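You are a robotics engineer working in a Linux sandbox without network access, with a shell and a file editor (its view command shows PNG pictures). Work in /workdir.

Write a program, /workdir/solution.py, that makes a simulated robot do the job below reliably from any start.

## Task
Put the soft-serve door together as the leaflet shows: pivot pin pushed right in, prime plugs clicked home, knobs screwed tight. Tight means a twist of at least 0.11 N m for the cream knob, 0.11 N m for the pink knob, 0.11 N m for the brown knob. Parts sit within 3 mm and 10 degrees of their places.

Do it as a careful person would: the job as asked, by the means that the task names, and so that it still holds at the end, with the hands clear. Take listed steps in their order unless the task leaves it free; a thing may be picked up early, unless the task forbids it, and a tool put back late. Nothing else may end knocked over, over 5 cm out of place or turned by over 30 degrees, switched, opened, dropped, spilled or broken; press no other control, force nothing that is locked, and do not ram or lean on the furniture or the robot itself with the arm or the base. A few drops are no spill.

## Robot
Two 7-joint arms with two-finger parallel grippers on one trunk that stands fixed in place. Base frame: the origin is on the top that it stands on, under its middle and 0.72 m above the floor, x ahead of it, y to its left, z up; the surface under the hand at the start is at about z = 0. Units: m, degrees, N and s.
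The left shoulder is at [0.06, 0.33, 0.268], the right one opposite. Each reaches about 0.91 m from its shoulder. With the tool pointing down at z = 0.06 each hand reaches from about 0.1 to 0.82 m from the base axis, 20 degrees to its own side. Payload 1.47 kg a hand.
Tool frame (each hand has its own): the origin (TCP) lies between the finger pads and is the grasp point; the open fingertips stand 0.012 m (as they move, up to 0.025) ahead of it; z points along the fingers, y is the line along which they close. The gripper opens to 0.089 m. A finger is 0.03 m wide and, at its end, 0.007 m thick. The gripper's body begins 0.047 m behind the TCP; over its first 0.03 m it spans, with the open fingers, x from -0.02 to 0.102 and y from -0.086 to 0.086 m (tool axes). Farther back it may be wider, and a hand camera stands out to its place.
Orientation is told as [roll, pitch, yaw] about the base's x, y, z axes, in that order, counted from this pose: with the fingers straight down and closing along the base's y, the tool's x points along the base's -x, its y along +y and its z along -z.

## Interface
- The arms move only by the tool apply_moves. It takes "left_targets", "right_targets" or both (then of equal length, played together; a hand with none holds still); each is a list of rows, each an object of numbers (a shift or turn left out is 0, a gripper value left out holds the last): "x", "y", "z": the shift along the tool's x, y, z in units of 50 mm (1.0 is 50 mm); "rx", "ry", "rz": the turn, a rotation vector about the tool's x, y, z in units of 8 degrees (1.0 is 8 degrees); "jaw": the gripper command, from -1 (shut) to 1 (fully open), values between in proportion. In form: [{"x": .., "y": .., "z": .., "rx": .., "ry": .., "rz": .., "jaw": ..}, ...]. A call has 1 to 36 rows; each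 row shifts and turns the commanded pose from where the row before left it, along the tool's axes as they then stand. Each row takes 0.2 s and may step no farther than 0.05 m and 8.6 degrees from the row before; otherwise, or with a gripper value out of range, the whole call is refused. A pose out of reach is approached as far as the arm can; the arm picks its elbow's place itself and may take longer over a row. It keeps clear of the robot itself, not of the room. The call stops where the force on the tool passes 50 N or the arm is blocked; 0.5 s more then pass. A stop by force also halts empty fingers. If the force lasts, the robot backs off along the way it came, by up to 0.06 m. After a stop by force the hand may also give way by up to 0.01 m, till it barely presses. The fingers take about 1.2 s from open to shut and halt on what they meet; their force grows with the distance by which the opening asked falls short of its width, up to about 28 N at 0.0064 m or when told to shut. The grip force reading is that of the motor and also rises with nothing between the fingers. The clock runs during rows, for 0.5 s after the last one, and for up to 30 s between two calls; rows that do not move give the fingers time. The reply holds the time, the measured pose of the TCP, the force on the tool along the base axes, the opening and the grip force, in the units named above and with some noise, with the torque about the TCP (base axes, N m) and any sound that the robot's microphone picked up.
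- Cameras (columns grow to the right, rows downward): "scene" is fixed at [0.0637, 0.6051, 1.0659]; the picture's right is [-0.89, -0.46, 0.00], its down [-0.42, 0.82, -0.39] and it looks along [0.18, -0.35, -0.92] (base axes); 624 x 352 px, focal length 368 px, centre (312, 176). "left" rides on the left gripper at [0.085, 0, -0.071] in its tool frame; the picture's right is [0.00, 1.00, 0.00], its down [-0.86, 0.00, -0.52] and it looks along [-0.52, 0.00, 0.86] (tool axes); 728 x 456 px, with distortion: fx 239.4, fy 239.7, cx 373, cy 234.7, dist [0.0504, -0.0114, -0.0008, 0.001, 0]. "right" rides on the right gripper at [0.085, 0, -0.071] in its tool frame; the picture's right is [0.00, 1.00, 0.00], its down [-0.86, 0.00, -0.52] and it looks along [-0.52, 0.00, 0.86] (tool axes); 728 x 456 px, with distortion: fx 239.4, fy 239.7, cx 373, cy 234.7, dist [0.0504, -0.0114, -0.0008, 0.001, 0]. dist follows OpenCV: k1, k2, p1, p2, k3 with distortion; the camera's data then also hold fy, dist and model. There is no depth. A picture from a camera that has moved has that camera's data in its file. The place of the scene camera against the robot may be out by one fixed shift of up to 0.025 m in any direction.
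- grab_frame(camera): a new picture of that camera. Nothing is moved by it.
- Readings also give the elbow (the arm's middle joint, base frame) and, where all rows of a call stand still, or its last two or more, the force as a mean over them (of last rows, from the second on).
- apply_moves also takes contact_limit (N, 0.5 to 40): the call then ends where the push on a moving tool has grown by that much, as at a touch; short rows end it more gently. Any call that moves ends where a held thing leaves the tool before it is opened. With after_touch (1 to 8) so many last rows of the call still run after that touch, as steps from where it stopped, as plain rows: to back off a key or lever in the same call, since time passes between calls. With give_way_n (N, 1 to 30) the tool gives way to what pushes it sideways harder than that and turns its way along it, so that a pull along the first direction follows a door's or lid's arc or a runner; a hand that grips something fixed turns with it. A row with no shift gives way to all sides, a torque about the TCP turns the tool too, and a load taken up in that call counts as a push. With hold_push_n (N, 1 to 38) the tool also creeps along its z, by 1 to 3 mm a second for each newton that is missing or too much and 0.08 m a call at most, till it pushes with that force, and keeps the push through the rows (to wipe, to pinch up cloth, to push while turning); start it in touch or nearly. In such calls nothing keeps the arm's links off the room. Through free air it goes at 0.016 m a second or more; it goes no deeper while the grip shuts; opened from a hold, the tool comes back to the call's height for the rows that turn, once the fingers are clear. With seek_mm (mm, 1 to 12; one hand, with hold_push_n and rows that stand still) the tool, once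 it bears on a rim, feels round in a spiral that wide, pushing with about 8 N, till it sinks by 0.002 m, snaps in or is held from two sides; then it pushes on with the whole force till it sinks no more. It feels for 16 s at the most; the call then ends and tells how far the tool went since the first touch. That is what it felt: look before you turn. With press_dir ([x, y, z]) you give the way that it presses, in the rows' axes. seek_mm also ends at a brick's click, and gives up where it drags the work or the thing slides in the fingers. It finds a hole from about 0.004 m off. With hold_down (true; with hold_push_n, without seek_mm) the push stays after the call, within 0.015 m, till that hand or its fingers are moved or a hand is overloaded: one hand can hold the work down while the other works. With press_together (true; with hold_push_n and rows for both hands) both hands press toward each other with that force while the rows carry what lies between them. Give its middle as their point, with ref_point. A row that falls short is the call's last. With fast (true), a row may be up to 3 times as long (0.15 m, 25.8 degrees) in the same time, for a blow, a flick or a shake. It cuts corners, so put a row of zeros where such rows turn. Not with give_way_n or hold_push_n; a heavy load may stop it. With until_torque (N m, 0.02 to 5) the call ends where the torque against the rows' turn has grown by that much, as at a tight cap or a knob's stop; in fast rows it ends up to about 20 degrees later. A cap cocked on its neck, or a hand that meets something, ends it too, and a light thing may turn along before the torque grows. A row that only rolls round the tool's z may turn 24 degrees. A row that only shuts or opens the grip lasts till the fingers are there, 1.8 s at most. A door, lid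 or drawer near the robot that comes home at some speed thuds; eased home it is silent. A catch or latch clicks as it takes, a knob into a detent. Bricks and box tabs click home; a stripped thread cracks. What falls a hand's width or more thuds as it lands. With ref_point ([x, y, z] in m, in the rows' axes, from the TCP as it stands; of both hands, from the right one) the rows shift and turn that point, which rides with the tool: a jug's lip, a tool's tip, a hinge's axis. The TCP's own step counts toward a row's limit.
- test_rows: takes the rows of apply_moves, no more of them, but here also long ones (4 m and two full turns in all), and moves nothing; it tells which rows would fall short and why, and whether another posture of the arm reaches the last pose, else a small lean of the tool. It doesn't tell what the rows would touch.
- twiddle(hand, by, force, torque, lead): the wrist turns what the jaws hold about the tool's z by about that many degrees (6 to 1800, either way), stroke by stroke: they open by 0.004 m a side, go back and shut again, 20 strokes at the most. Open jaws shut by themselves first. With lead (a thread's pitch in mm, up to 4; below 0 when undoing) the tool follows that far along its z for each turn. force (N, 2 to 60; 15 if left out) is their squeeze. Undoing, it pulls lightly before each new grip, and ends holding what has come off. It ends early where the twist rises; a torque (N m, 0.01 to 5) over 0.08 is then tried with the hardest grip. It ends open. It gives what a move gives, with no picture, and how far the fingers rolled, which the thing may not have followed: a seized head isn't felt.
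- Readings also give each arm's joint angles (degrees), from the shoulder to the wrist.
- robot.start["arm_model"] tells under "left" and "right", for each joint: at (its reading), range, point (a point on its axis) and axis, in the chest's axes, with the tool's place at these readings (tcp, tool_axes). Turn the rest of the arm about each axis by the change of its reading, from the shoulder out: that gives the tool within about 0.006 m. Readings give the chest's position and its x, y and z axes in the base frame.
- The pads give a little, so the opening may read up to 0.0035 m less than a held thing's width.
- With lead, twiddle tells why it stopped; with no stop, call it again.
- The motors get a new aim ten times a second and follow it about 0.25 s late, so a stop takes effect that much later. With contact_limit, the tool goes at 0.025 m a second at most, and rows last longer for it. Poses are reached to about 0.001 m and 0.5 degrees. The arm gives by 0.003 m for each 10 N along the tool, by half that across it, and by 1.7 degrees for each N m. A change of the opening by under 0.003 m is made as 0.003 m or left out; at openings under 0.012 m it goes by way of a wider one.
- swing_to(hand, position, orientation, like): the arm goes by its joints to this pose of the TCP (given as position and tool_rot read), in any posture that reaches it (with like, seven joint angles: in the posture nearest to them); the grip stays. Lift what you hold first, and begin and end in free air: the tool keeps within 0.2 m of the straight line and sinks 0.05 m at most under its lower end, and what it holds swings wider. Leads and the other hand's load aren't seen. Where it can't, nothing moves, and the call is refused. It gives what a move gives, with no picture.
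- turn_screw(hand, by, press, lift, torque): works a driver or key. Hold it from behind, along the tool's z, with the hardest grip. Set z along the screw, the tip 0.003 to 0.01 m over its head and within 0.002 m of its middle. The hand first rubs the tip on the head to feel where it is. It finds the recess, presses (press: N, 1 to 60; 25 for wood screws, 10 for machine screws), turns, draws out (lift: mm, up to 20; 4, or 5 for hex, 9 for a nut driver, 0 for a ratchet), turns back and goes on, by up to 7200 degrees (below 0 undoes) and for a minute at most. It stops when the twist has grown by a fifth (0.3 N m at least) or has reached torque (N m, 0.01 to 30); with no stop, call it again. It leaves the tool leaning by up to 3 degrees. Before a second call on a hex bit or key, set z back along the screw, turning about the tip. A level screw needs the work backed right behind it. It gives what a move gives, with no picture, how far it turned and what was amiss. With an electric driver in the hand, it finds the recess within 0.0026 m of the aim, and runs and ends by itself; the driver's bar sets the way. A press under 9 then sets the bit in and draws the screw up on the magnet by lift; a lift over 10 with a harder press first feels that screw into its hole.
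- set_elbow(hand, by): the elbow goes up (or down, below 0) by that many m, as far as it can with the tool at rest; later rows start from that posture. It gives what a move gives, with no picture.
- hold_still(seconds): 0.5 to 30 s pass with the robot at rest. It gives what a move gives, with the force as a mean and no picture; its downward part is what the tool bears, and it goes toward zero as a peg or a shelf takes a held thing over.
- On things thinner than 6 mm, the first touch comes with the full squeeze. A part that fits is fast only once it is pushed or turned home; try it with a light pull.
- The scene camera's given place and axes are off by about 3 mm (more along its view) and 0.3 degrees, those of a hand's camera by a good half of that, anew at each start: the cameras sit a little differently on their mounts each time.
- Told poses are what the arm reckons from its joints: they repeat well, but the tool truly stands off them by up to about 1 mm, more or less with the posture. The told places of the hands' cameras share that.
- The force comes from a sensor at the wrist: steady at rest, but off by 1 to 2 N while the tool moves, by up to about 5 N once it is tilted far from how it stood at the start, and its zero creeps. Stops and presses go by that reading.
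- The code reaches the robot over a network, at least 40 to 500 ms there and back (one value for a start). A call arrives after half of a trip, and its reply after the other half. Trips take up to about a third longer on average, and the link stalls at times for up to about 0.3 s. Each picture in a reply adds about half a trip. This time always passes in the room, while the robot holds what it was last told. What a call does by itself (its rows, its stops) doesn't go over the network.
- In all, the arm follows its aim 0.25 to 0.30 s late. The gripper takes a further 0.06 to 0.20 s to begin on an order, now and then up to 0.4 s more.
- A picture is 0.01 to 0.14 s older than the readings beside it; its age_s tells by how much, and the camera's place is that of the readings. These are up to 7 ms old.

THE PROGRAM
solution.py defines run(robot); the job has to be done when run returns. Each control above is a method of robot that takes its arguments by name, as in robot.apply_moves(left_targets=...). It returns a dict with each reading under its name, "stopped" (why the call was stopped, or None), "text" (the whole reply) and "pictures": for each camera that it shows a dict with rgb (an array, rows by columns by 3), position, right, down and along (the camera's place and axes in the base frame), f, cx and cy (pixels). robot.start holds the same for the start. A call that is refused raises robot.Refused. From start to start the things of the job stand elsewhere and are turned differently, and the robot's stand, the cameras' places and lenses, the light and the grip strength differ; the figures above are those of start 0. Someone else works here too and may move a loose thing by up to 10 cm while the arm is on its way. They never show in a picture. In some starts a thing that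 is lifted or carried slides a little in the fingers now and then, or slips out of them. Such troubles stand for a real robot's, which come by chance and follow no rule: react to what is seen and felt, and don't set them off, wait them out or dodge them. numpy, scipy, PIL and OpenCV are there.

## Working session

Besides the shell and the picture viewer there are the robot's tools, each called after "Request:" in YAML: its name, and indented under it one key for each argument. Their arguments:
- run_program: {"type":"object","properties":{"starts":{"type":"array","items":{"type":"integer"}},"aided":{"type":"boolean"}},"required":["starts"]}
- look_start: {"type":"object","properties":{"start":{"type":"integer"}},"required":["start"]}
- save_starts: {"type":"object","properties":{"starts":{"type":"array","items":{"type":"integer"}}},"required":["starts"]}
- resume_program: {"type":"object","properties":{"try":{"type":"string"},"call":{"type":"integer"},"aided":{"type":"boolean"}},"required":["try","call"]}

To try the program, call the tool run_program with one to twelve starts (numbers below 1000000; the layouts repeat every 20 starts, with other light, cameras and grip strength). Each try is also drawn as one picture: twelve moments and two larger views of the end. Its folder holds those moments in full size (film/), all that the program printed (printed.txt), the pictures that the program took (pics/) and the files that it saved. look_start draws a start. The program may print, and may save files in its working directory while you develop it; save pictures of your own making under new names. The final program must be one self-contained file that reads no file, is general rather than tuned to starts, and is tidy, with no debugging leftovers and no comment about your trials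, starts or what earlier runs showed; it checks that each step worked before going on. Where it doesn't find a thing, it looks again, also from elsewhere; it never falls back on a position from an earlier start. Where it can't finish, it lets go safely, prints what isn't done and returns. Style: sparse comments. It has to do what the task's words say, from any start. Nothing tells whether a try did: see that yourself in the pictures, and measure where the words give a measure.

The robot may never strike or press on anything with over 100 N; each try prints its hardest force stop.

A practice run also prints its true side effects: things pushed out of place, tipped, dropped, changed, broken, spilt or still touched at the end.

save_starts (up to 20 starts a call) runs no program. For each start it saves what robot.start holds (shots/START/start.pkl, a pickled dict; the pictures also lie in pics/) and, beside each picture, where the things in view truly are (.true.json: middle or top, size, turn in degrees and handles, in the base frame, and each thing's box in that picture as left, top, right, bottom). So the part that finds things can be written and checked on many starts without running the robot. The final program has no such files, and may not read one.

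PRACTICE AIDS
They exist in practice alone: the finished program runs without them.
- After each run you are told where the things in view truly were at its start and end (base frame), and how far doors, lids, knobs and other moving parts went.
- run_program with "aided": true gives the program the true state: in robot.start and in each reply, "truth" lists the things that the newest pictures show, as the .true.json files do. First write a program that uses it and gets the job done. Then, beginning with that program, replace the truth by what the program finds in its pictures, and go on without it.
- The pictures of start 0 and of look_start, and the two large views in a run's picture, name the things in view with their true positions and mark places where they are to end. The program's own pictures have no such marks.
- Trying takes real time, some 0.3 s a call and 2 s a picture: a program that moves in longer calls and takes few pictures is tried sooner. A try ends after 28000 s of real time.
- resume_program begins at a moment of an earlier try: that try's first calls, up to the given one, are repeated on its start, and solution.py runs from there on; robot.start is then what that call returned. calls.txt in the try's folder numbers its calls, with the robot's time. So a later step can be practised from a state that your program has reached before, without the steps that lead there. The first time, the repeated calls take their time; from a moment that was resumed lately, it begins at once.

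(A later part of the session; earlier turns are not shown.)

View /workdir/tmp/a.png

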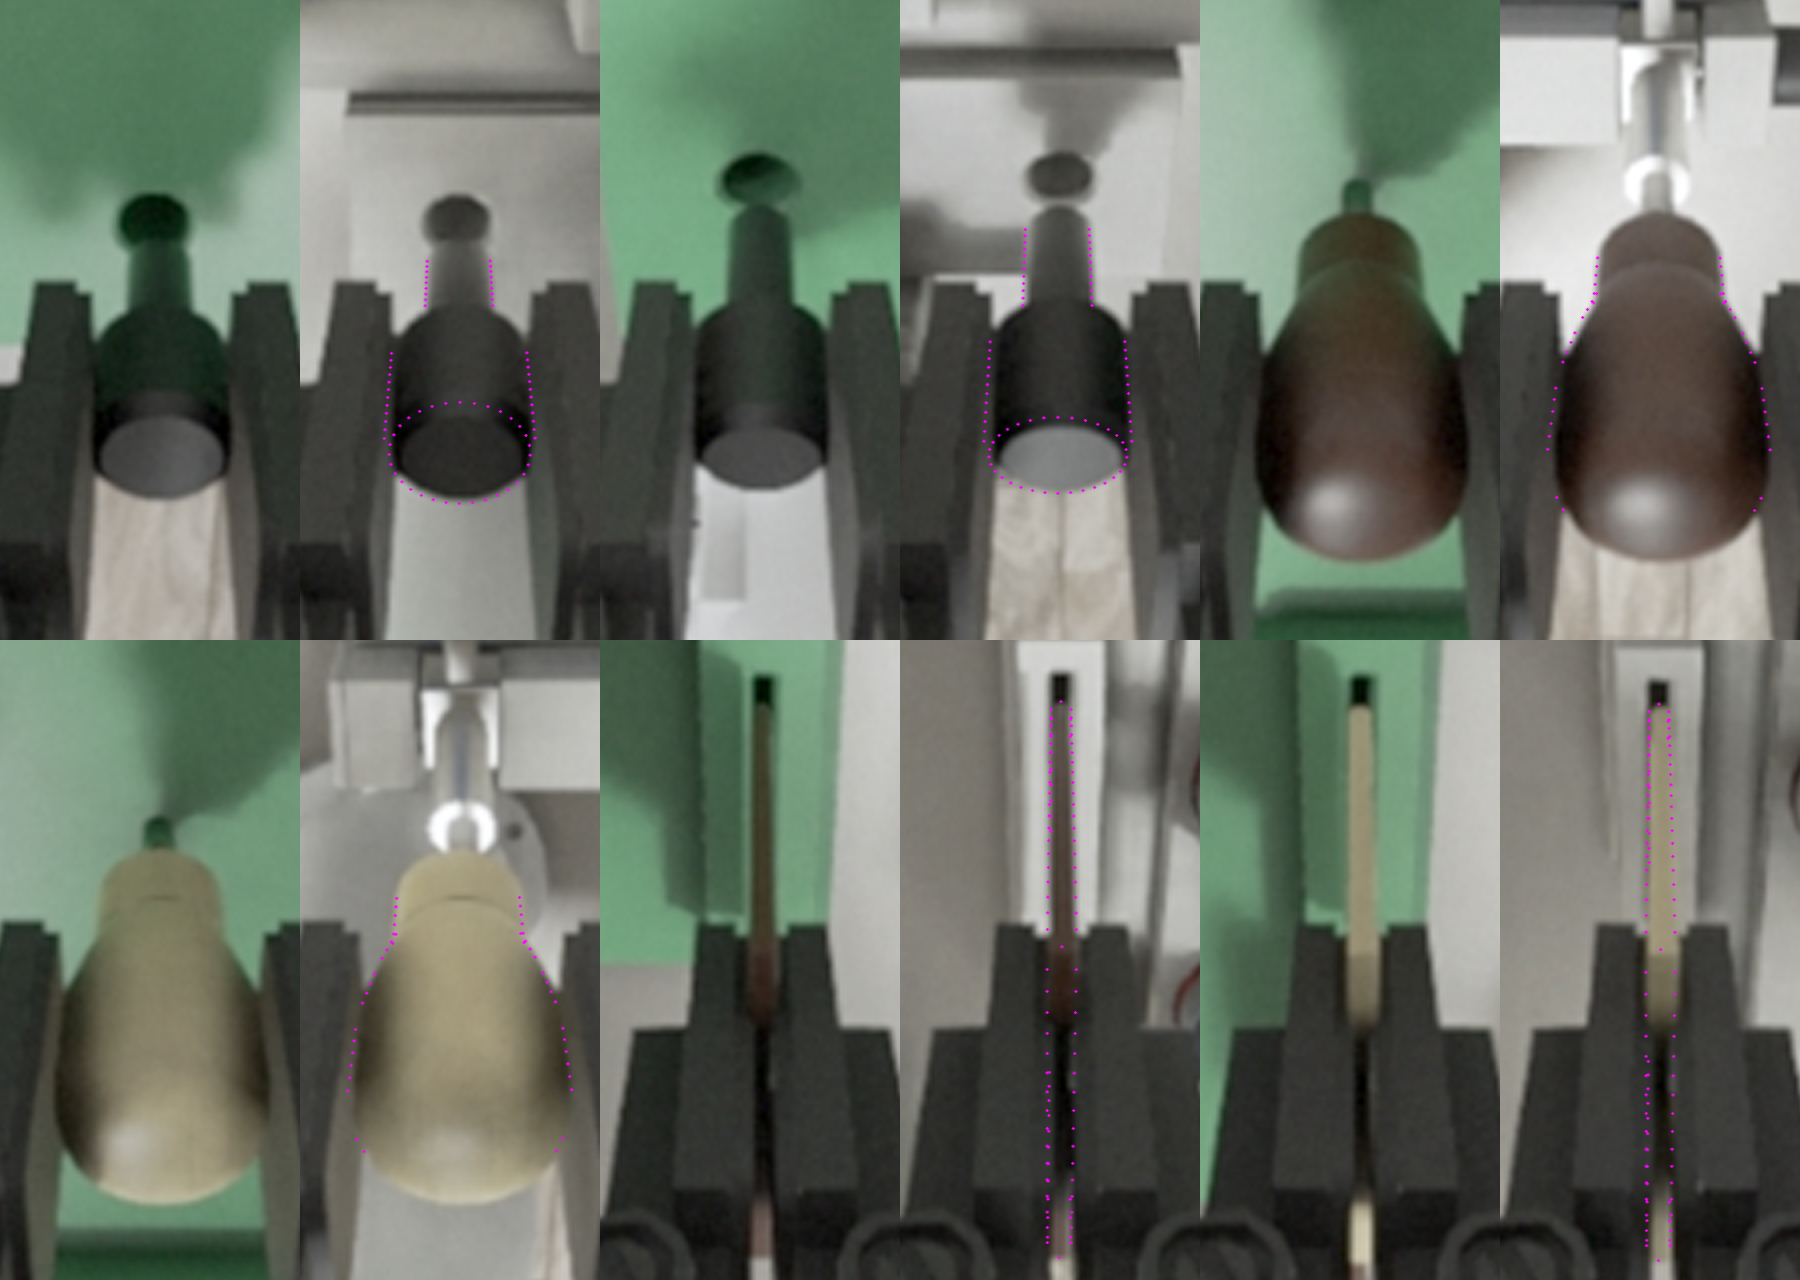

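```bash
cd /workdir && cat build.sh sm.sh && wc -l dev/*.py && cat dev/head.py dev/debug.py dev/vision.py
```

```text
#!/bin/bash
cd /workdir; ./mk.sh head.py debug.py vision.py models.py hand.py job.py; python3 -m pyflakes solution.py 2>/dev/null | head; python3 -c "import ast;ast.parse(open('solution.py').read())"
#!/bin/bash
# one line per part: sm.sh 021_start8
grep -E '^[0-9]+ (PART|GRIP|HELD hover|HELD stuck|SLIDE|LEFT|DONE|TOUCH|REFUSED|PUSHED|PRESSED|TIGHT|TROUBLE|FIND|NOTE)' /workdir/runs/$1/log.txt | sed -E 's/array//g; s/np.float64//g; s/[][(),]//g; s/ +/ /g; s/\. / /g; s/-0 /0 /g; s/^[0-9]+ //; s/HELD hover/H/; s/GRIP 0 0 0 [0-9.]+ 0 [0-9.]+ *//; s/TIGHT the twist.*/TIGHT/' | awk '/^PART/{printf "\n%s %s:",$2,$3; next} {printf " %s|",$0}' | cut -c1-${W:-420}
   25 dev/debug.py
   15 dev/e1.py
   30 dev/e10.py
   20 dev/e11.py
   17 dev/e12.py
   14 dev/e13.py
   14 dev/e2.py
   15 dev/e3.py
   23 dev/e4.py
   27 dev/e5.py
   42 dev/e6.py
   13 dev/e7.py
   15 dev/e8.py
   30 dev/e9.py
  124 dev/hand.py
   99 dev/hand0.py
    7 dev/head.py
  358 dev/job.py
   54 dev/kin.py
   39 dev/lib0.py
   47 dev/models.py
  379 dev/vision.py
 1407 total
from dataclasses import dataclass
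from itertools import permutations, product

import cv2
import numpy as np
from scipy.spatial.transform import Rotation

import builtins, pickle, sys
np.set_printoptions(precision=1, suppress=True, linewidth=200)
_log = open('log.txt', 'w'); REC = []; STATE = dict(clock=0, truth=None)
def log(*a):
    builtins.print(f"{STATE['clock']:.0f}", *a, file=_log); _log.flush()
def brief(T):
    return np.r_[T[:3, 3] / MM, Rotation.from_matrix((T @ DOWN)[:3, :3]).as_euler('xyz', degrees=True)]
def flat(T): return np.r_[T[:3, 3] / MM, heading(T)]
def note(h, reply):
    STATE['clock'] = reply['clock']
    extra = [l for l in h.text.split('\n') if not l.startswith(('left_', 'right_', 'clock', 'chest', 'left joints', 'right joints'))]
    f = sys._getframe(2); names = []
    while f and len(names) < 3: names.append(f.f_code.co_name); f = f.f_back
    log('   ', '<'.join(n for n in names if n != 'play'), brief(h.pose), 'w', round(h.opening, 1), reply[h.side + '_grip_force'], 'F', reply[h.side + '_force'], 'q', np.round(reply[h.side + '_joint angles']).astype(int), ' | '.join(extra)[:400])
def seen(h, reply):
    STATE['truth'] = reply.get('truth')
    REC.append(dict(side=h.side, tcp=h.pose[:3, 3].copy(), opening=h.opening, trim=h.trim.copy(), truth=reply.get('truth'), clock=STATE['clock'], tag=None))
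    log('    picture', len(REC) - 1)
def tag(name, **k):
    REC[-1].update(tag=name, **k); pickle.dump(REC, open('rec.pkl', 'wb'))
def truth(word, near):
    c = [t for t in STATE['truth'] or [] if word in t['name']]
    if not c: return None
    t = min(c, key=lambda t: np.linalg.norm(np.array(t['centre']) - near))
    return np.array(t['centre']) * 1000, t['yaw'], t['tilt']
MM = 0.001
X, Y, Z = np.eye(3)


def pose(p=(0, 0, 0), turn=(0, 0, 0)):
    """A 4 x 4 pose from a place (m) and a rotation vector (degrees)."""
    T = np.eye(4)
    T[:3, :3] = Rotation.from_rotvec(np.radians(turn)).as_matrix()
    T[:3, 3] = p
    return T


def at(x=0.0, y=0.0, z=0.0, yaw=0.0):
    """A level pose from millimetres and degrees."""
    return pose(np.array([x, y, z]) * MM, (0, 0, yaw))


def nudge(v):
    """A small pose change: three shifts (mm) and three turns (degrees)."""
    return pose(np.asarray(v[:3]) * MM, v[3:])


def inv(T):
    out = np.eye(4)
    out[:3, :3] = T[:3, :3].T
    out[:3, 3] = -T[:3, :3].T @ T[:3, 3]
    return out


def carry(T, points):
    return np.asarray(points) @ T[:3, :3].T + T[:3, 3]


def apart(A, B):
    """B as seen from A: shifts in mm, turns in degrees."""
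    D = inv(A) @ B
    return np.r_[D[:3, 3] / MM, np.degrees(Rotation.from_matrix(D[:3, :3]).as_rotvec())]


def heading(T):
    return np.degrees(np.arctan2(T[1, 0], T[0, 0]))


def height(T):
    return T[2, 3] / MM


def raised(T, mm):
    return at(z=mm) @ T


def lifted_to(T, z):
    return raised(T, z - height(T))


DOWN = pose(turn=(0, 180, 0))
CRUISE = 330
MOUNT = at(85, 0, -71) @ pose(turn=(0, -31.2, 0)) @ at(yaw=90)


class Shape:
    """Edges to match in pictures, and the solids that hide edges. Given in mm."""

    def __init__(self, spacing=3.0):
        self.spacing = spacing
        self.marks = np.zeros((0, 6))
        self.flanks = np.zeros((0, 5))
        self.boxes = []
        self.drums = []

    def line(self, a, b):
        a, b = np.array(a, float), np.array(b, float)
        n = max(1, int(np.linalg.norm(b - a) / self.spacing))
        points = a + np.outer((np.arange(n) + 1) / (n + 1), b - a)
        self.marks = np.r_[self.marks, np.c_[points, np.tile((b - a) / np.linalg.norm(b - a), (n, 1))]]
        return self

    def loop(self, *corners):
        for a, b in zip(corners, corners[1:] + corners[:1]):
            self.line(a, b)
        return self

    def frame(self, x0, x1, y0, y1, z):
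        return self.loop((x0, y0, z), (x1, y0, z), (x1, y1, z), (x0, y1, z))

    def ring(self, centre, r, u=X, v=Y):
        a = np.linspace(0, 2 * np.pi, max(16, 4 * int(2 * r / self.spacing)), endpoint=False)[:, None]
        self.marks = np.r_[self.marks, np.c_[centre + r * (np.cos(a) * u + np.sin(a) * v), np.cos(a) * v - np.sin(a) * u]]
        return self

    def solid(self, x0, x1, y0, y1, z0, z1):
        self.boxes.append(np.sort([[x0, y0, z0], [x1, y1, z1]], axis=0))
        return self

    def box(self, x0, x1, y0, y1, z0, z1, foot=False):
        for x in (x0, x1):
            for y in (y0, y1):
                self.line((x, y, z0), (x, y, z1))
        for z in (z0, z1) if foot else (z1,):
            self.frame(x0, x1, y0, y1, z)
        return self.solid(x0, x1, y0, y1, z0, z1)

    def lathe(self, *profile, x=0.0, y=0.0):
        """A body of revolution about z, from (radius, height) pairs going upward."""
        for (r0, z0), (r1, z1) in zip(profile, profile[1:]):
            if z1 > z0:
                n = max(1, int(1.5 * np.hypot(r1 - r0, z1 - z0) / self.spacing))
                t = (np.arange(n) + 0.5) / n
                rows = [(x, y, r0 + s * (r1 - r0), z0 + s * (z1 - z0), (r1 - r0) / (z1 - z0)) for s in t]
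                self.flanks = np.r_[self.flanks, rows]
                self.drums.append((x, y, min(r0, r1), z0, z1))
        return self

    def edges(self, eye):
        """Edge points and tangents (m) for an eye in the shape's frame, and which of them can show."""
        x, y, r, z, k = self.flanks.T
        ex, ey, ez = eye / MM
        c = (r + k * (ez - z)) / np.hypot(ex - x, ey - y)
        out, real = [self.marks], [np.ones(len(self.marks), bool)]
        for side in (-1, 1):
            a = np.arctan2(ey - y, ex - x) + side * np.arccos(np.clip(c, -1, 1))
            out.append(np.c_[x + r * np.cos(a), y + r * np.sin(a), z, k * np.cos(a), k * np.sin(a), np.ones(len(z))])
            real.append(np.abs(c) < 0.98)
        out = np.vstack(out)
        return out[:, :3] * MM, out[:, 3:], np.concatenate(real)

    def hides(self, eye, points, grow=-0.25):
        """Which points lie behind this shape's solids, made larger by grow (mm)."""
        o = eye / MM
        d = points / MM - o
        d[np.abs(d) < 1e-9] = 1e-9
        hidden = np.zeros(len(points), bool)
        for lo, hi in self.boxes:
            a, b = (lo - grow - o) / d, (hi + grow - o) / d
            near, far = np.minimum(a, b).max(1), np.maximum(a, b).min(1)
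            hidden |= (near < far) & (near < 1) & (far > 0)
        dd = d[:, 0] ** 2 + d[:, 1] ** 2
        for x, y, r, z0, z1 in self.drums:
            mid = -(d[:, :2] @ (o[:2] - (x, y))) / dd
            gap = mid ** 2 - (np.sum((o[:2] - (x, y)) ** 2) - (r + grow) ** 2) / dd
            half = np.sqrt(np.maximum(gap, 0))
            a, b = (z0 - grow - o[2]) / d[:, 2], (z1 + grow - o[2]) / d[:, 2]
            near, far = np.maximum(mid - half, np.minimum(a, b)), np.minimum(mid + half, np.maximum(a, b))
            hidden |= (gap > 0) & (near < far) & (near < 1) & (far > 0)
        return hidden

    def gap(self, points, upright):
        """How far (mm) the points stay from the solids. The room under upright ones can't be reached and counts as solid."""
        p, gaps, below = points / MM, [99.0], 999 * upright
        for lo, hi in self.boxes:
            gaps.append(np.linalg.norm(np.maximum(np.maximum(lo - below * Z - p, p - hi), 0), axis=1).min())
        for x, y, r, z0, z1 in self.drums:
            across, along = np.hypot(p[:, 0] - x, p[:, 1] - y) - r, np.maximum(z0 - below - p[:, 2], p[:, 2] - z1)
            gaps.append(np.hypot(np.maximum(across, 0), np.maximum(along, 0)).min())
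        return min(gaps)


def reach_of_tips(opening):
    """How far the fingertips stand ahead of the TCP (mm) at this opening (mm)."""
    return 12 + np.sqrt(55 ** 2 - (opening / 2 - 8.9) ** 2) - 42.04


def hand_shape(opening):
    half, tip = opening / 2, reach_of_tips(opening)
    shape = Shape().solid(-30, 30, -90, 90, -90, -49)
    for s in (-1, 1):
        shape.solid(-16, 16, s * (half + 0.2), s * (half + 9), tip - 45, tip)
        shape.solid(-14, 14, s * (half + 1), s * (half + 14), tip - 60, tip - 17)
        shape.solid(-20, 20, s * (half + 1), s * 90, -75, tip - 43)
    return shape


def hand_outline(opening):
    """Points (m) on the hand's underside: those of the fingers, and those of the rest."""
    half, tip = opening / 2, reach_of_tips(opening)
    fingers = Shape()
    body = Shape(5).frame(-26, 30, -53, 53, -46).frame(-34, 34, -54, 54, -80).frame(-58, -34, -18, 18, -82).frame(72, 112, -20, 20, -66)
    for s in (-1, 1):
        fingers.frame(-15.5, 15.5, s * half, s * (half + 7.5), tip).frame(-15.5, 15.5, s * half, s * (half + 13), tip - 12)
        fingers.frame(-16, 16, s * half, s * (half + 17), tip - 45)
        for x in (-7, 7):
            body.line((x, s * (half + 17), tip - 45), (x, s * (56 + 0.45 * opening), -36 - 0.25 * opening))
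    return fingers.marks[:, :3] * MM, body.marks[:, :3] * MM


class View:
    """One picture of a hand camera, with the hand's state when it was taken."""

    def __init__(self, pic, tcp, opening, trim):
        self.rgb = cv2.GaussianBlur(pic['rgb'].astype(np.float32) / 255, (0, 0), 0.6)
        u, _, vt = np.linalg.svd(np.c_[pic['right'], pic['down'], pic['along']])
        self.tool = pose(tcp)
        self.tool[:3, :3] = u @ vt @ MOUNT[:3, :3].T
        self.eye = self.tool @ MOUNT @ trim
        self.hand = hand_shape(opening), self.tool
        self.focal = np.array([pic['f'], pic.get('fy', pic['f'])])
        self.centre = np.array([pic['cx'], pic['cy']])
        self.dist = np.array(pic.get('dist', np.zeros(5)), float)

    def pixels(self, local):
        """Pixels of points given in the camera's frame."""
        k1, k2, p1, p2, k3 = self.dist
        x, y = np.clip(local[..., :2] / np.maximum(local[..., 2:], 1e-3), -1.9, 1.9).T
        r2 = x * x + y * y
        s = 1 + r2 * (k1 + r2 * (k2 + r2 * k3))
        bent = np.array([x * s + 2 * p1 * x * y + p2 * (r2 + 2 * x * x), y * s + p1 * (r2 + 2 * y * y) + 2 * p2 * x * y])
        return bent.T * self.focal + self.centre

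    def project(self, points):
        return self.pixels(carry(inv(self.eye), points))

    def inside(self, uv, margin=6):
        h, w = self.rgb.shape[:2]
        return (uv[..., 0] > margin) & (uv[..., 0] < w - margin) & (uv[..., 1] > margin) & (uv[..., 1] < h - margin)

    def sample(self, uv, image=None):
        image = self.rgb if image is None else image
        flat = uv.reshape(-1, 2).astype(np.float32)
        pad = np.r_[flat, np.zeros((-len(flat) % 512, 2), np.float32)].reshape(-1, 512, 2)
        out = cv2.remap(image, pad, None, cv2.INTER_LINEAR, borderMode=cv2.BORDER_REPLICATE)
        return out.reshape((-1,) + image.shape[2:])[:len(flat)].reshape(uv.shape[:-1] + image.shape[2:])

    def contrast(self, uv, normal, offsets):
        """Edge strength across each point's normal, at each offset (px)."""
        tangent = normal[:, ::-1] * (1, -1)
        s = np.r_[offsets[0] - 0.5, offsets, offsets[-1] + 0.5]
        grid = uv[:, None, None] + s[:, None, None] * normal[:, None, None] + np.array([[-1.5], [0], [1.5]]) * tangent[:, None, None]
        colour = self.sample(grid).mean(2)
        step = colour[:, 2:] - colour[:, :-2]
        grey = step.mean(2)
        tint = np.linalg.norm(step - grey[..., None], axis=2)
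        return np.hypot(grey, 1.5 * tint) / (colour[:, 1:-1].mean(2) + 0.25)

    def rays(self, uv):
        K = np.array([[self.focal[0], 0, self.centre[0]], [0, self.focal[1], self.centre[1]], [0, 0, 1]])
        flat = cv2.undistortPoints(np.reshape(uv, (-1, 1, 2)).astype(float), K, self.dist)[:, 0]
        return np.c_[flat, np.ones(len(flat))] @ self.eye[:3, :3].T

    def covered(self, points, bodies):
        hidden = np.zeros(len(points), bool)
        for shape, T in bodies + [self.hand]:
            hidden |= shape.hides(carry(inv(T), self.eye[:3, 3]), carry(inv(T), points))
        return hidden

    def clear_pixels(self):
        """A mask of the picture that is 1 where the hand is not in the way."""
        h, w = self.rgb.shape[:2]
        uv = np.stack(np.meshgrid(np.arange(2, w, 4), np.arange(2, h, 4)), -1)
        free = ~self.covered(self.eye[:3, 3] + self.rays(uv), []).reshape(uv.shape[:2])
        return cv2.resize(cv2.erode(free.astype(np.uint8), np.ones((3, 3))), (w, h)).astype(np.float32)

    def edges(self, bodies, others):
        """The bodies' edge points that show here, with their pixels and normals."""
        points, tangents = [], []
        for shape, T in bodies:
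            p, t, real = shape.edges(carry(inv(T), self.eye[:3, 3]))
            points.append(carry(T, p[real]))
            tangents.append(t[real] @ T[:3, :3].T)
        points, tangents = np.vstack(points), np.vstack(tangents)
        uv = self.project(points)
        normal = (self.project(points + tangents * 1e-4) - uv)[:, ::-1] * (1, -1)
        length = np.linalg.norm(normal, axis=1)
        keep = self.inside(uv) & (length > 0.02) & (carry(inv(self.eye), points)[:, 2] > 0.03)
        keep &= ~self.covered(points, bodies + others)
        return points[keep], uv[keep], normal[keep] / length[keep, None]

    def nearest_edges(self, uv, normal, reach):
        """For each point, the offset (px) of the likeliest edge within reach, and its strength from 0 to 1."""
        s = np.arange(-reach - 0.5, reach + 0.51, 0.5)
        g = self.contrast(uv, normal, s)
        peaks = (g[:, 1:-1] >= g[:, :-2]) & (g[:, 1:-1] > g[:, 2:])
        merit = peaks * np.sqrt(g[:, 1:-1]) * np.exp(-0.5 * (s[1:-1] / (0.6 * reach)) ** 2)
        k, i = merit.argmax(1) + 1, np.arange(len(uv))
        a, b, c = g[i, k - 1], g[i, k], g[i, k + 1]
        found = peaks.any(1)
        return found * (s[k] + 0.25 * (a - c) / np.minimum(a - 2 * b + c, -1e-9)), found * np.clip((b - 0.03) / 0.08, 0, 1)


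def placed(members, frame):
    return [(shape, frame @ T) for shape, T in members]


def support(views, bodies, others=()):
    """The share of the bodies' visible edges that the pictures confirm, and how many points that rests on."""
    hits = []
    for view in views:
        _, uv, normal = view.edges(bodies, list(others))
        if len(uv):
            offset, strength = view.nearest_edges(uv, normal, 2)
            hits.extend(np.minimum(2 * strength, 1) / (1 + (offset / 1.1) ** 4))
    return (np.mean(hits) if hits else 0.0), len(hits)


def fit(views, members, frame, sigma, others=(), reaches=(6, 4, 3, 2, 1.5), trim_sigma=(1e-6,) * 6):
    """Moves the frame till its members' edges lie on those in the pictures.

    sigma is how far it may be off, as for nudge. With trim_sigma the camera's seat on its mount is found too.
    """
    start, trim = frame, np.eye(4)
    prior = 1 / np.square(np.r_[sigma, trim_sigma])
    steps = [nudge(0.01 * e) for e in np.eye(6)]
    for reach in reaches:
        rows = [np.zeros((0, 14))]
        for view in views:
            points, uv, normal = view.edges(placed(members, frame), list(others))
            if len(uv):
                own, seen = carry(inv(frame), points), carry(inv(view.eye), points)
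                moved = [view.project(carry(frame @ D, own)) for D in steps] + [view.pixels(carry(inv(D), seen)) for D in steps]
                rows.append(np.c_[(((np.array(moved) - uv) * normal).sum(2) / 0.01).T, np.transpose(view.nearest_edges(uv, normal, reach))])
        rows = np.vstack(rows)
        J, offset, strength = rows[:, :12], rows[:, 12], rows[:, 13]
        step, drift = np.zeros(12), np.r_[apart(start, frame), apart(np.eye(4), trim)]
        for _ in range(8):
            weight = strength / (1 + ((offset - J @ step) / (0.25 * reach)) ** 2)
            step = np.linalg.solve(J.T @ (J * weight[:, None]) + np.diag(prior), J.T @ (weight * offset) - prior * drift)
        frame, trim = frame @ nudge(step[:6]), trim @ nudge(step[6:])
        for view in views:
            view.eye = view.eye @ nudge(step[6:])
    return frame, trim


def greenness(rgb):
    r, g, b = np.moveaxis(rgb, -1, 0)
    return np.clip(((g - np.maximum(r, b)) / (g + 0.04) - 0.06) / 0.1, 0, 1)


def redness(rgb):
    r, g, b = np.moveaxis(rgb, -1, 0)
    return np.clip(((r - np.maximum(g, b)) / (r + 0.04) - 0.2) / 0.15, 0, 1)


def plan_edges(views, grid, z):
    """The pictures' edges laid on the plane at height z: a map for each of eight directions, and one of greenness."""
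    maps, green, count = 0, 0, 0
    points = np.c_[grid.reshape(-1, 2), np.full(grid[..., 0].size, z * MM)]
    for view in views:
        uv = view.project(points).reshape(grid.shape)
        ahead = (carry(inv(view.eye), points)[:, 2] > 0.03).reshape(grid.shape[:2])
        seen = view.inside(uv) * ahead * view.sample(uv, view.clear_pixels())
        top = view.sample(uv)
        dx, dy = np.gradient(top / (cv2.blur(top.mean(2), (5, 5))[..., None] + 0.25), axis=(0, 1))
        tensor = (dx * dx - dy * dy).sum(2) + 2j * (dx * dy).sum(2)
        strength = np.minimum(np.sqrt(np.abs(tensor)) / 0.07, 1)
        turned = np.array([strength * np.cos(np.angle(tensor) - k * np.pi / 4) for k in range(8)], np.float32)
        maps = maps + seen * np.array([cv2.GaussianBlur(m, (0, 0), 0.8) for m in turned])
        green, count = green + seen * greenness(top), count + seen
    return (maps / np.maximum(count, 1)).astype(np.float32), (green / np.maximum(count, 1)).astype(np.float32)


def locate(views, members, middle, span, yaws, plate=None, cell=2 * MM):
    """The level poses within span of middle at which the members' upper edges match best.

    plate is a green face (x0, x1, y0, y1, z) that has to show there too.
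    """
    marks = np.vstack([np.c_[carry(T, s.marks[:, :3] * MM), s.marks[:, 3:] @ T[:3, :3].T] for s, T in members])
    marks = marks[np.abs(marks[:, 5]) < 0.01]
    marks = marks[::len(marks) // 500 + 1]
    pad = int(np.linalg.norm(marks[:, :2], axis=1).max() / cell) + 2
    nx, ny = (np.array(span) / cell).astype(int)
    grid = middle + cell * np.moveaxis(np.mgrid[-nx - pad:nx + pad + 1, -ny - pad:ny + pad + 1], 0, -1)
    levels = np.round(marks[:, 2] / MM / 2) * 2
    maps = {z: plan_edges(views, grid, z)[0] for z in np.unique(levels)}
    green = plan_edges(views, grid, plate[4])[1] if plate else None

    def window(image, point):
        i, j = np.round(point[:2] / cell).astype(int) + pad
        return image[i:i + 2 * nx + 1, j:j + 2 * ny + 1]

    found = []
    for yaw in yaws:
        turn = at(yaw=yaw)
        across = np.round((np.degrees(np.arctan2(marks[:, 4], marks[:, 3])) + yaw + 90) / 22.5).astype(int) % 8
        score = sum(window(maps[z][k], p) for z, k, p in zip(levels, across, carry(turn, marks[:, :3]))) / len(marks)
        if plate:
            spots = [(x * MM, y * MM, 0) for x in np.linspace(*plate[:2], 9)[1::2] for y in np.linspace(*plate[2:4], 13)[1::2]]
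            score *= np.minimum(sum(window(green, p) for p in carry(turn, spots)) / len(spots) / 0.5, 1)
        i, j = np.unravel_index(score.argmax(), score.shape)
        found.append((score[i, j], pose((*grid[i + pad, j + pad], 0)) @ turn))
    return sorted(found, key=lambda f: -f[0])[:3]
```

```bash
cd /workdir && cat dev/models.py dev/hand.py
```

```text
def door_shape():
    s = Shape(4).frame(-21.4, 21.7, -120, 120, 125).solid(-21.4, 21.7, -120, 120, 65, 125)
    for y in (-55, 0, 55):
        s.ring((0, y, 125), 17.6)
    for side in (-1, 1):
        s.ring((2, side * 102, 124.6), 5.05)
        s.box(-46.3, -21.3, side * 8.8, side * 46.2, 138, 158.3).box(-46.3, -21.3, side * 63.8, side * 78, 138, 158.3)
        s.box(35.7, 49.8, side * 24, side * 86, 119, 134).frame(40.9, 44.5, side * 29.6, side * 80.2, 134)
        s.solid(36, 45, side * 124, side * 151, 0, 107)
    return s.solid(-46, -22.3, -78, 78, 112, 138).solid(26, 36, -140, 140, 20, 124).solid(-30, 56, -152, 152, 0, 4)


def seal_rack_shape():
    s = Shape(4).box(-30, 30, -85, 85, 3, 11)
    for y in (-55, 0, 55):
        s.box(-23.5, 23.5, y - 4, y + 4, 11, 19)
    return s


def valve_shape():
    s = Shape(2.5).lathe((9, 2), (9, 53), (12.4, 55), (12.4, 65.5), (12.4, 82)).ring((0, 0, 82), 12.4)
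    s.drums.pop()
    for side in (-1, 1):
        y = side * 4.05
        s.loop((-11.7, y, 65.5), (11.7, y, 65.5), (11.7, y, 82), (-11.7, y, 82))
        s.solid(-9, 9, y, side * 8, 65.5, 82).solid(-5, 5, y, side * 11.5, 65.5, 82)
    s.marks = s.marks[np.abs(s.marks[:, 1]) > 4]
    for z in (2, 10.6, 12.6, 44.5, 46.5):
        s.ring((0, 0, z), 9)
    return s


DOOR = door_shape()
SEAL_RACK = seal_rack_shape()
VALVE_RACK = Shape(4).box(-75, 85, -85, 85, 3, 41.6)
LEVER_RACK = Shape(4).box(-70, 140, -90, 90, 3, 15).box(-65, -45, -80, 80, 15, 35)
SEAL = Shape(3).ring((0, 0, 2), 17).ring((0, 0, 2), 12.4)
LINER = Shape(3).lathe((11.9, 14), (11.9, 81), (17, 81), (17, 90)).ring((0, 0, 90), 17).ring((0, 0, 81), 17).ring((0, 0, 90), 9.3).ring((0, 0, 14), 11.9)
VALVE = valve_shape()
LEVER = (Shape(2).box(-9, 9, -8, 8, 0, 21, foot=True).box(9, 40, -3, 3, 12, 19.5, foot=True)
         .lathe((5.5, 21), (5.5, 60.5), (2.7, 60.5), (2.7, 71)).ring((0, 0, 60.5), 5.4))
PIN = Shape(3).lathe((2.8, 0), (2.8, 154), (9, 154), (9, 174)).ring((0, 0, 154), 9).ring((0, 0, 174), 9)
CARD = Shape(3).box(-1.5, 1.5, -25, 25, 0, 60, foot=True)
PLUG = Shape(2).lathe((4.8, 1), (4.8, 22.6), (9, 22.6), (9, 39)).ring((0, 0, 40), 8.3)
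KNOB = Shape(3).lathe((9.3, 0), (9.3, 13), (11.5, 21), (13, 29), (13, 41), (11, 45), (7.4, 47.5))


class Trouble(Exception):
    """A step did not go as planned."""


class Hand:
    """One arm with its gripper and camera."""

    def __init__(self, robot, side):
        self.robot, self.side = robot, side
        model = robot.start['arm_model'][side]
        chest = np.array(robot.start['chest position'])
        self.zero, self.limits = np.array(model['at']), np.array(model['range'])
        self.pivots = np.array(model['point']) + chest
        self.axes = np.array(model['axis']) / np.linalg.norm(model['axis'], axis=1)[:, None]
        self.rest = pose(np.array(model['tcp']) + chest)
        self.rest[:3, :3] = np.array(model['tool_axes']).T
        self.base = self.pivots[0, :2]
        self.trim = np.eye(4)
        self.note(robot.start)
        self.aim = self.pose

    def note(self, reply):
        self.pose = pose(reply[self.side + '_position'])
        self.pose[:3, :3] = Rotation.from_euler('xyz', reply[self.side + '_tool_rot'], degrees=True).as_matrix() @ DOWN[:3, :3]
        self.opening = reply[self.side + '_opening'] / MM
        self.stopped, self.text = reply.get('stopped'), reply.get('text', '')
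        note(self, reply)  # dev

    def chain(self, joints):
        T, points, axes = np.eye(4), [], []
        for p, a, angle in zip(self.pivots, self.axes, joints - self.zero):
            points.append(carry(T, p))
            axes.append(T[:3, :3] @ a)
            T = T @ pose(p, a * angle) @ pose(-p)
        return T @ self.rest, np.array(points), np.array(axes)

    def posture(self, goal):
        """Joint angles that reach the goal with the elbow upright."""
        out = goal[:2, 3] - self.base
        q = np.array([np.degrees(np.arctan2(out[1], out[0])) * self.axes[0, 2], -10, 0, 110, 0, 80, 0.0])
        q[6] = apart(self.chain(q)[0], goal)[3:] @ (self.rest[:3, :3].T @ self.axes[6])
        free = [0, 1, 3, 4, 5, 6]
        for _ in range(60):
            T, points, axes = self.chain(q)
            miss = np.r_[goal[:3, 3] - T[:3, 3], 0.3 * T[:3, :3] @ np.radians(apart(T, goal)[3:])]
            if np.linalg.norm(miss) < 2e-4:
                break
            J = np.vstack([np.cross(axes, T[:3, 3] - points).T, 0.3 * axes.T])[:, free]
            step = np.degrees(np.linalg.solve(J.T @ J + 1e-4 * np.eye(6), J.T @ miss))
            q[free] += step * min(1, 15 / np.abs(step).max())
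        q[6] = (q[6] + 180) % 360 - 180
        return q

    def reaches(self, goal):
        q = self.posture(goal)
        margin = np.array([5, 5, 5, 2.5, 5, 5, 15])
        camera = carry(goal, (0.1, 0, -0.06))[:2]
        return (np.all((q > self.limits[:, 0] + margin) & (q < self.limits[:, 1] - margin))
                and np.abs(apart(self.chain(q)[0], goal)).max() < 1 and np.linalg.norm(camera - self.base) > 0.17)

    def swing(self, goal):
        angles = Rotation.from_matrix((goal @ DOWN)[:3, :3]).as_euler('xyz', degrees=True)
        try:
            self.note(self.robot.swing_to(hand=self.side, position=goal[:3, 3].tolist(), orientation=angles.tolist(),
                                          like=self.posture(goal).tolist()))
        except self.robot.Refused:
            log('REFUSED', brief(goal))  # dev
            return False
        self.aim = self.pose if self.stopped else goal
        return not self.stopped

    def rows(self, goal):
        way = apart(self.aim, goal)
        n = min(36, int(max(np.linalg.norm(way[:3]) / 45, np.linalg.norm(way[3:]) / 8)) + 1)
        poses = [self.aim @ nudge(way * i / n) for i in range(n + 1)]
        return [dict(zip(('x', 'y', 'z', 'rx', 'ry', 'rz'), (apart(a, b) / (50, 50, 50, 8, 8, 8)).tolist()))
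                for a, b in zip(poses, poses[1:])]

    def play(self, rows, **options):
        self.note(self.robot.apply_moves(**{self.side + '_targets': rows}, **options))

    def can_move(self, goal):
        return 'fall short' not in self.robot.test_rows(**{self.side + '_targets': self.rows(goal)})['text']

    def move(self, goal, **options):
        """Goes in a straight line; tells whether it got there."""
        start, way = self.aim, apart(self.aim, goal)
        self.play(self.rows(goal), **options)
        if not self.stopped and 'out of reach' not in self.text:
            self.aim = goal
            return True
        if "row's line" in self.text:
            self.aim = start @ nudge(way * (apart(start, self.pose)[:3] @ way[:3]) / max(way[:3] @ way[:3], 1e-6))
        else:
            self.aim = self.pose
        return False

    def seek(self, direction, push):
        """Feels round for the opening while pushing along a direction of the base frame."""
        self.play([{}] * 3, hold_push_n=push, seek_mm=3, press_dir=(self.aim[:3, :3].T @ direction).tolist())
        self.aim = self.pose

    def rise(self):
        if height(self.aim) < CRUISE - 5:
            self.move(lifted_to(self.aim, CRUISE))

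    def travel(self, goal):
        """Goes up, across and down to the goal; tells whether it got there."""
        self.rise()
        if not self.swing(lifted_to(goal, max(CRUISE, height(goal)))):
            return False
        return height(goal) >= CRUISE or (self.can_move(goal) and self.move(goal))

    def jaws(self, width):
        self.play([{'jaw': float(np.clip(width / 44.4 - 1, -1, 1))}])
        if self.stopped:
            self.aim = self.pose

    def look(self):
        reply = self.robot.grab_frame(camera=self.side)
        seen(self, reply)  # dev
        return View(reply['pictures'][self.side], self.pose[:3, 3], self.opening, self.trim)
```

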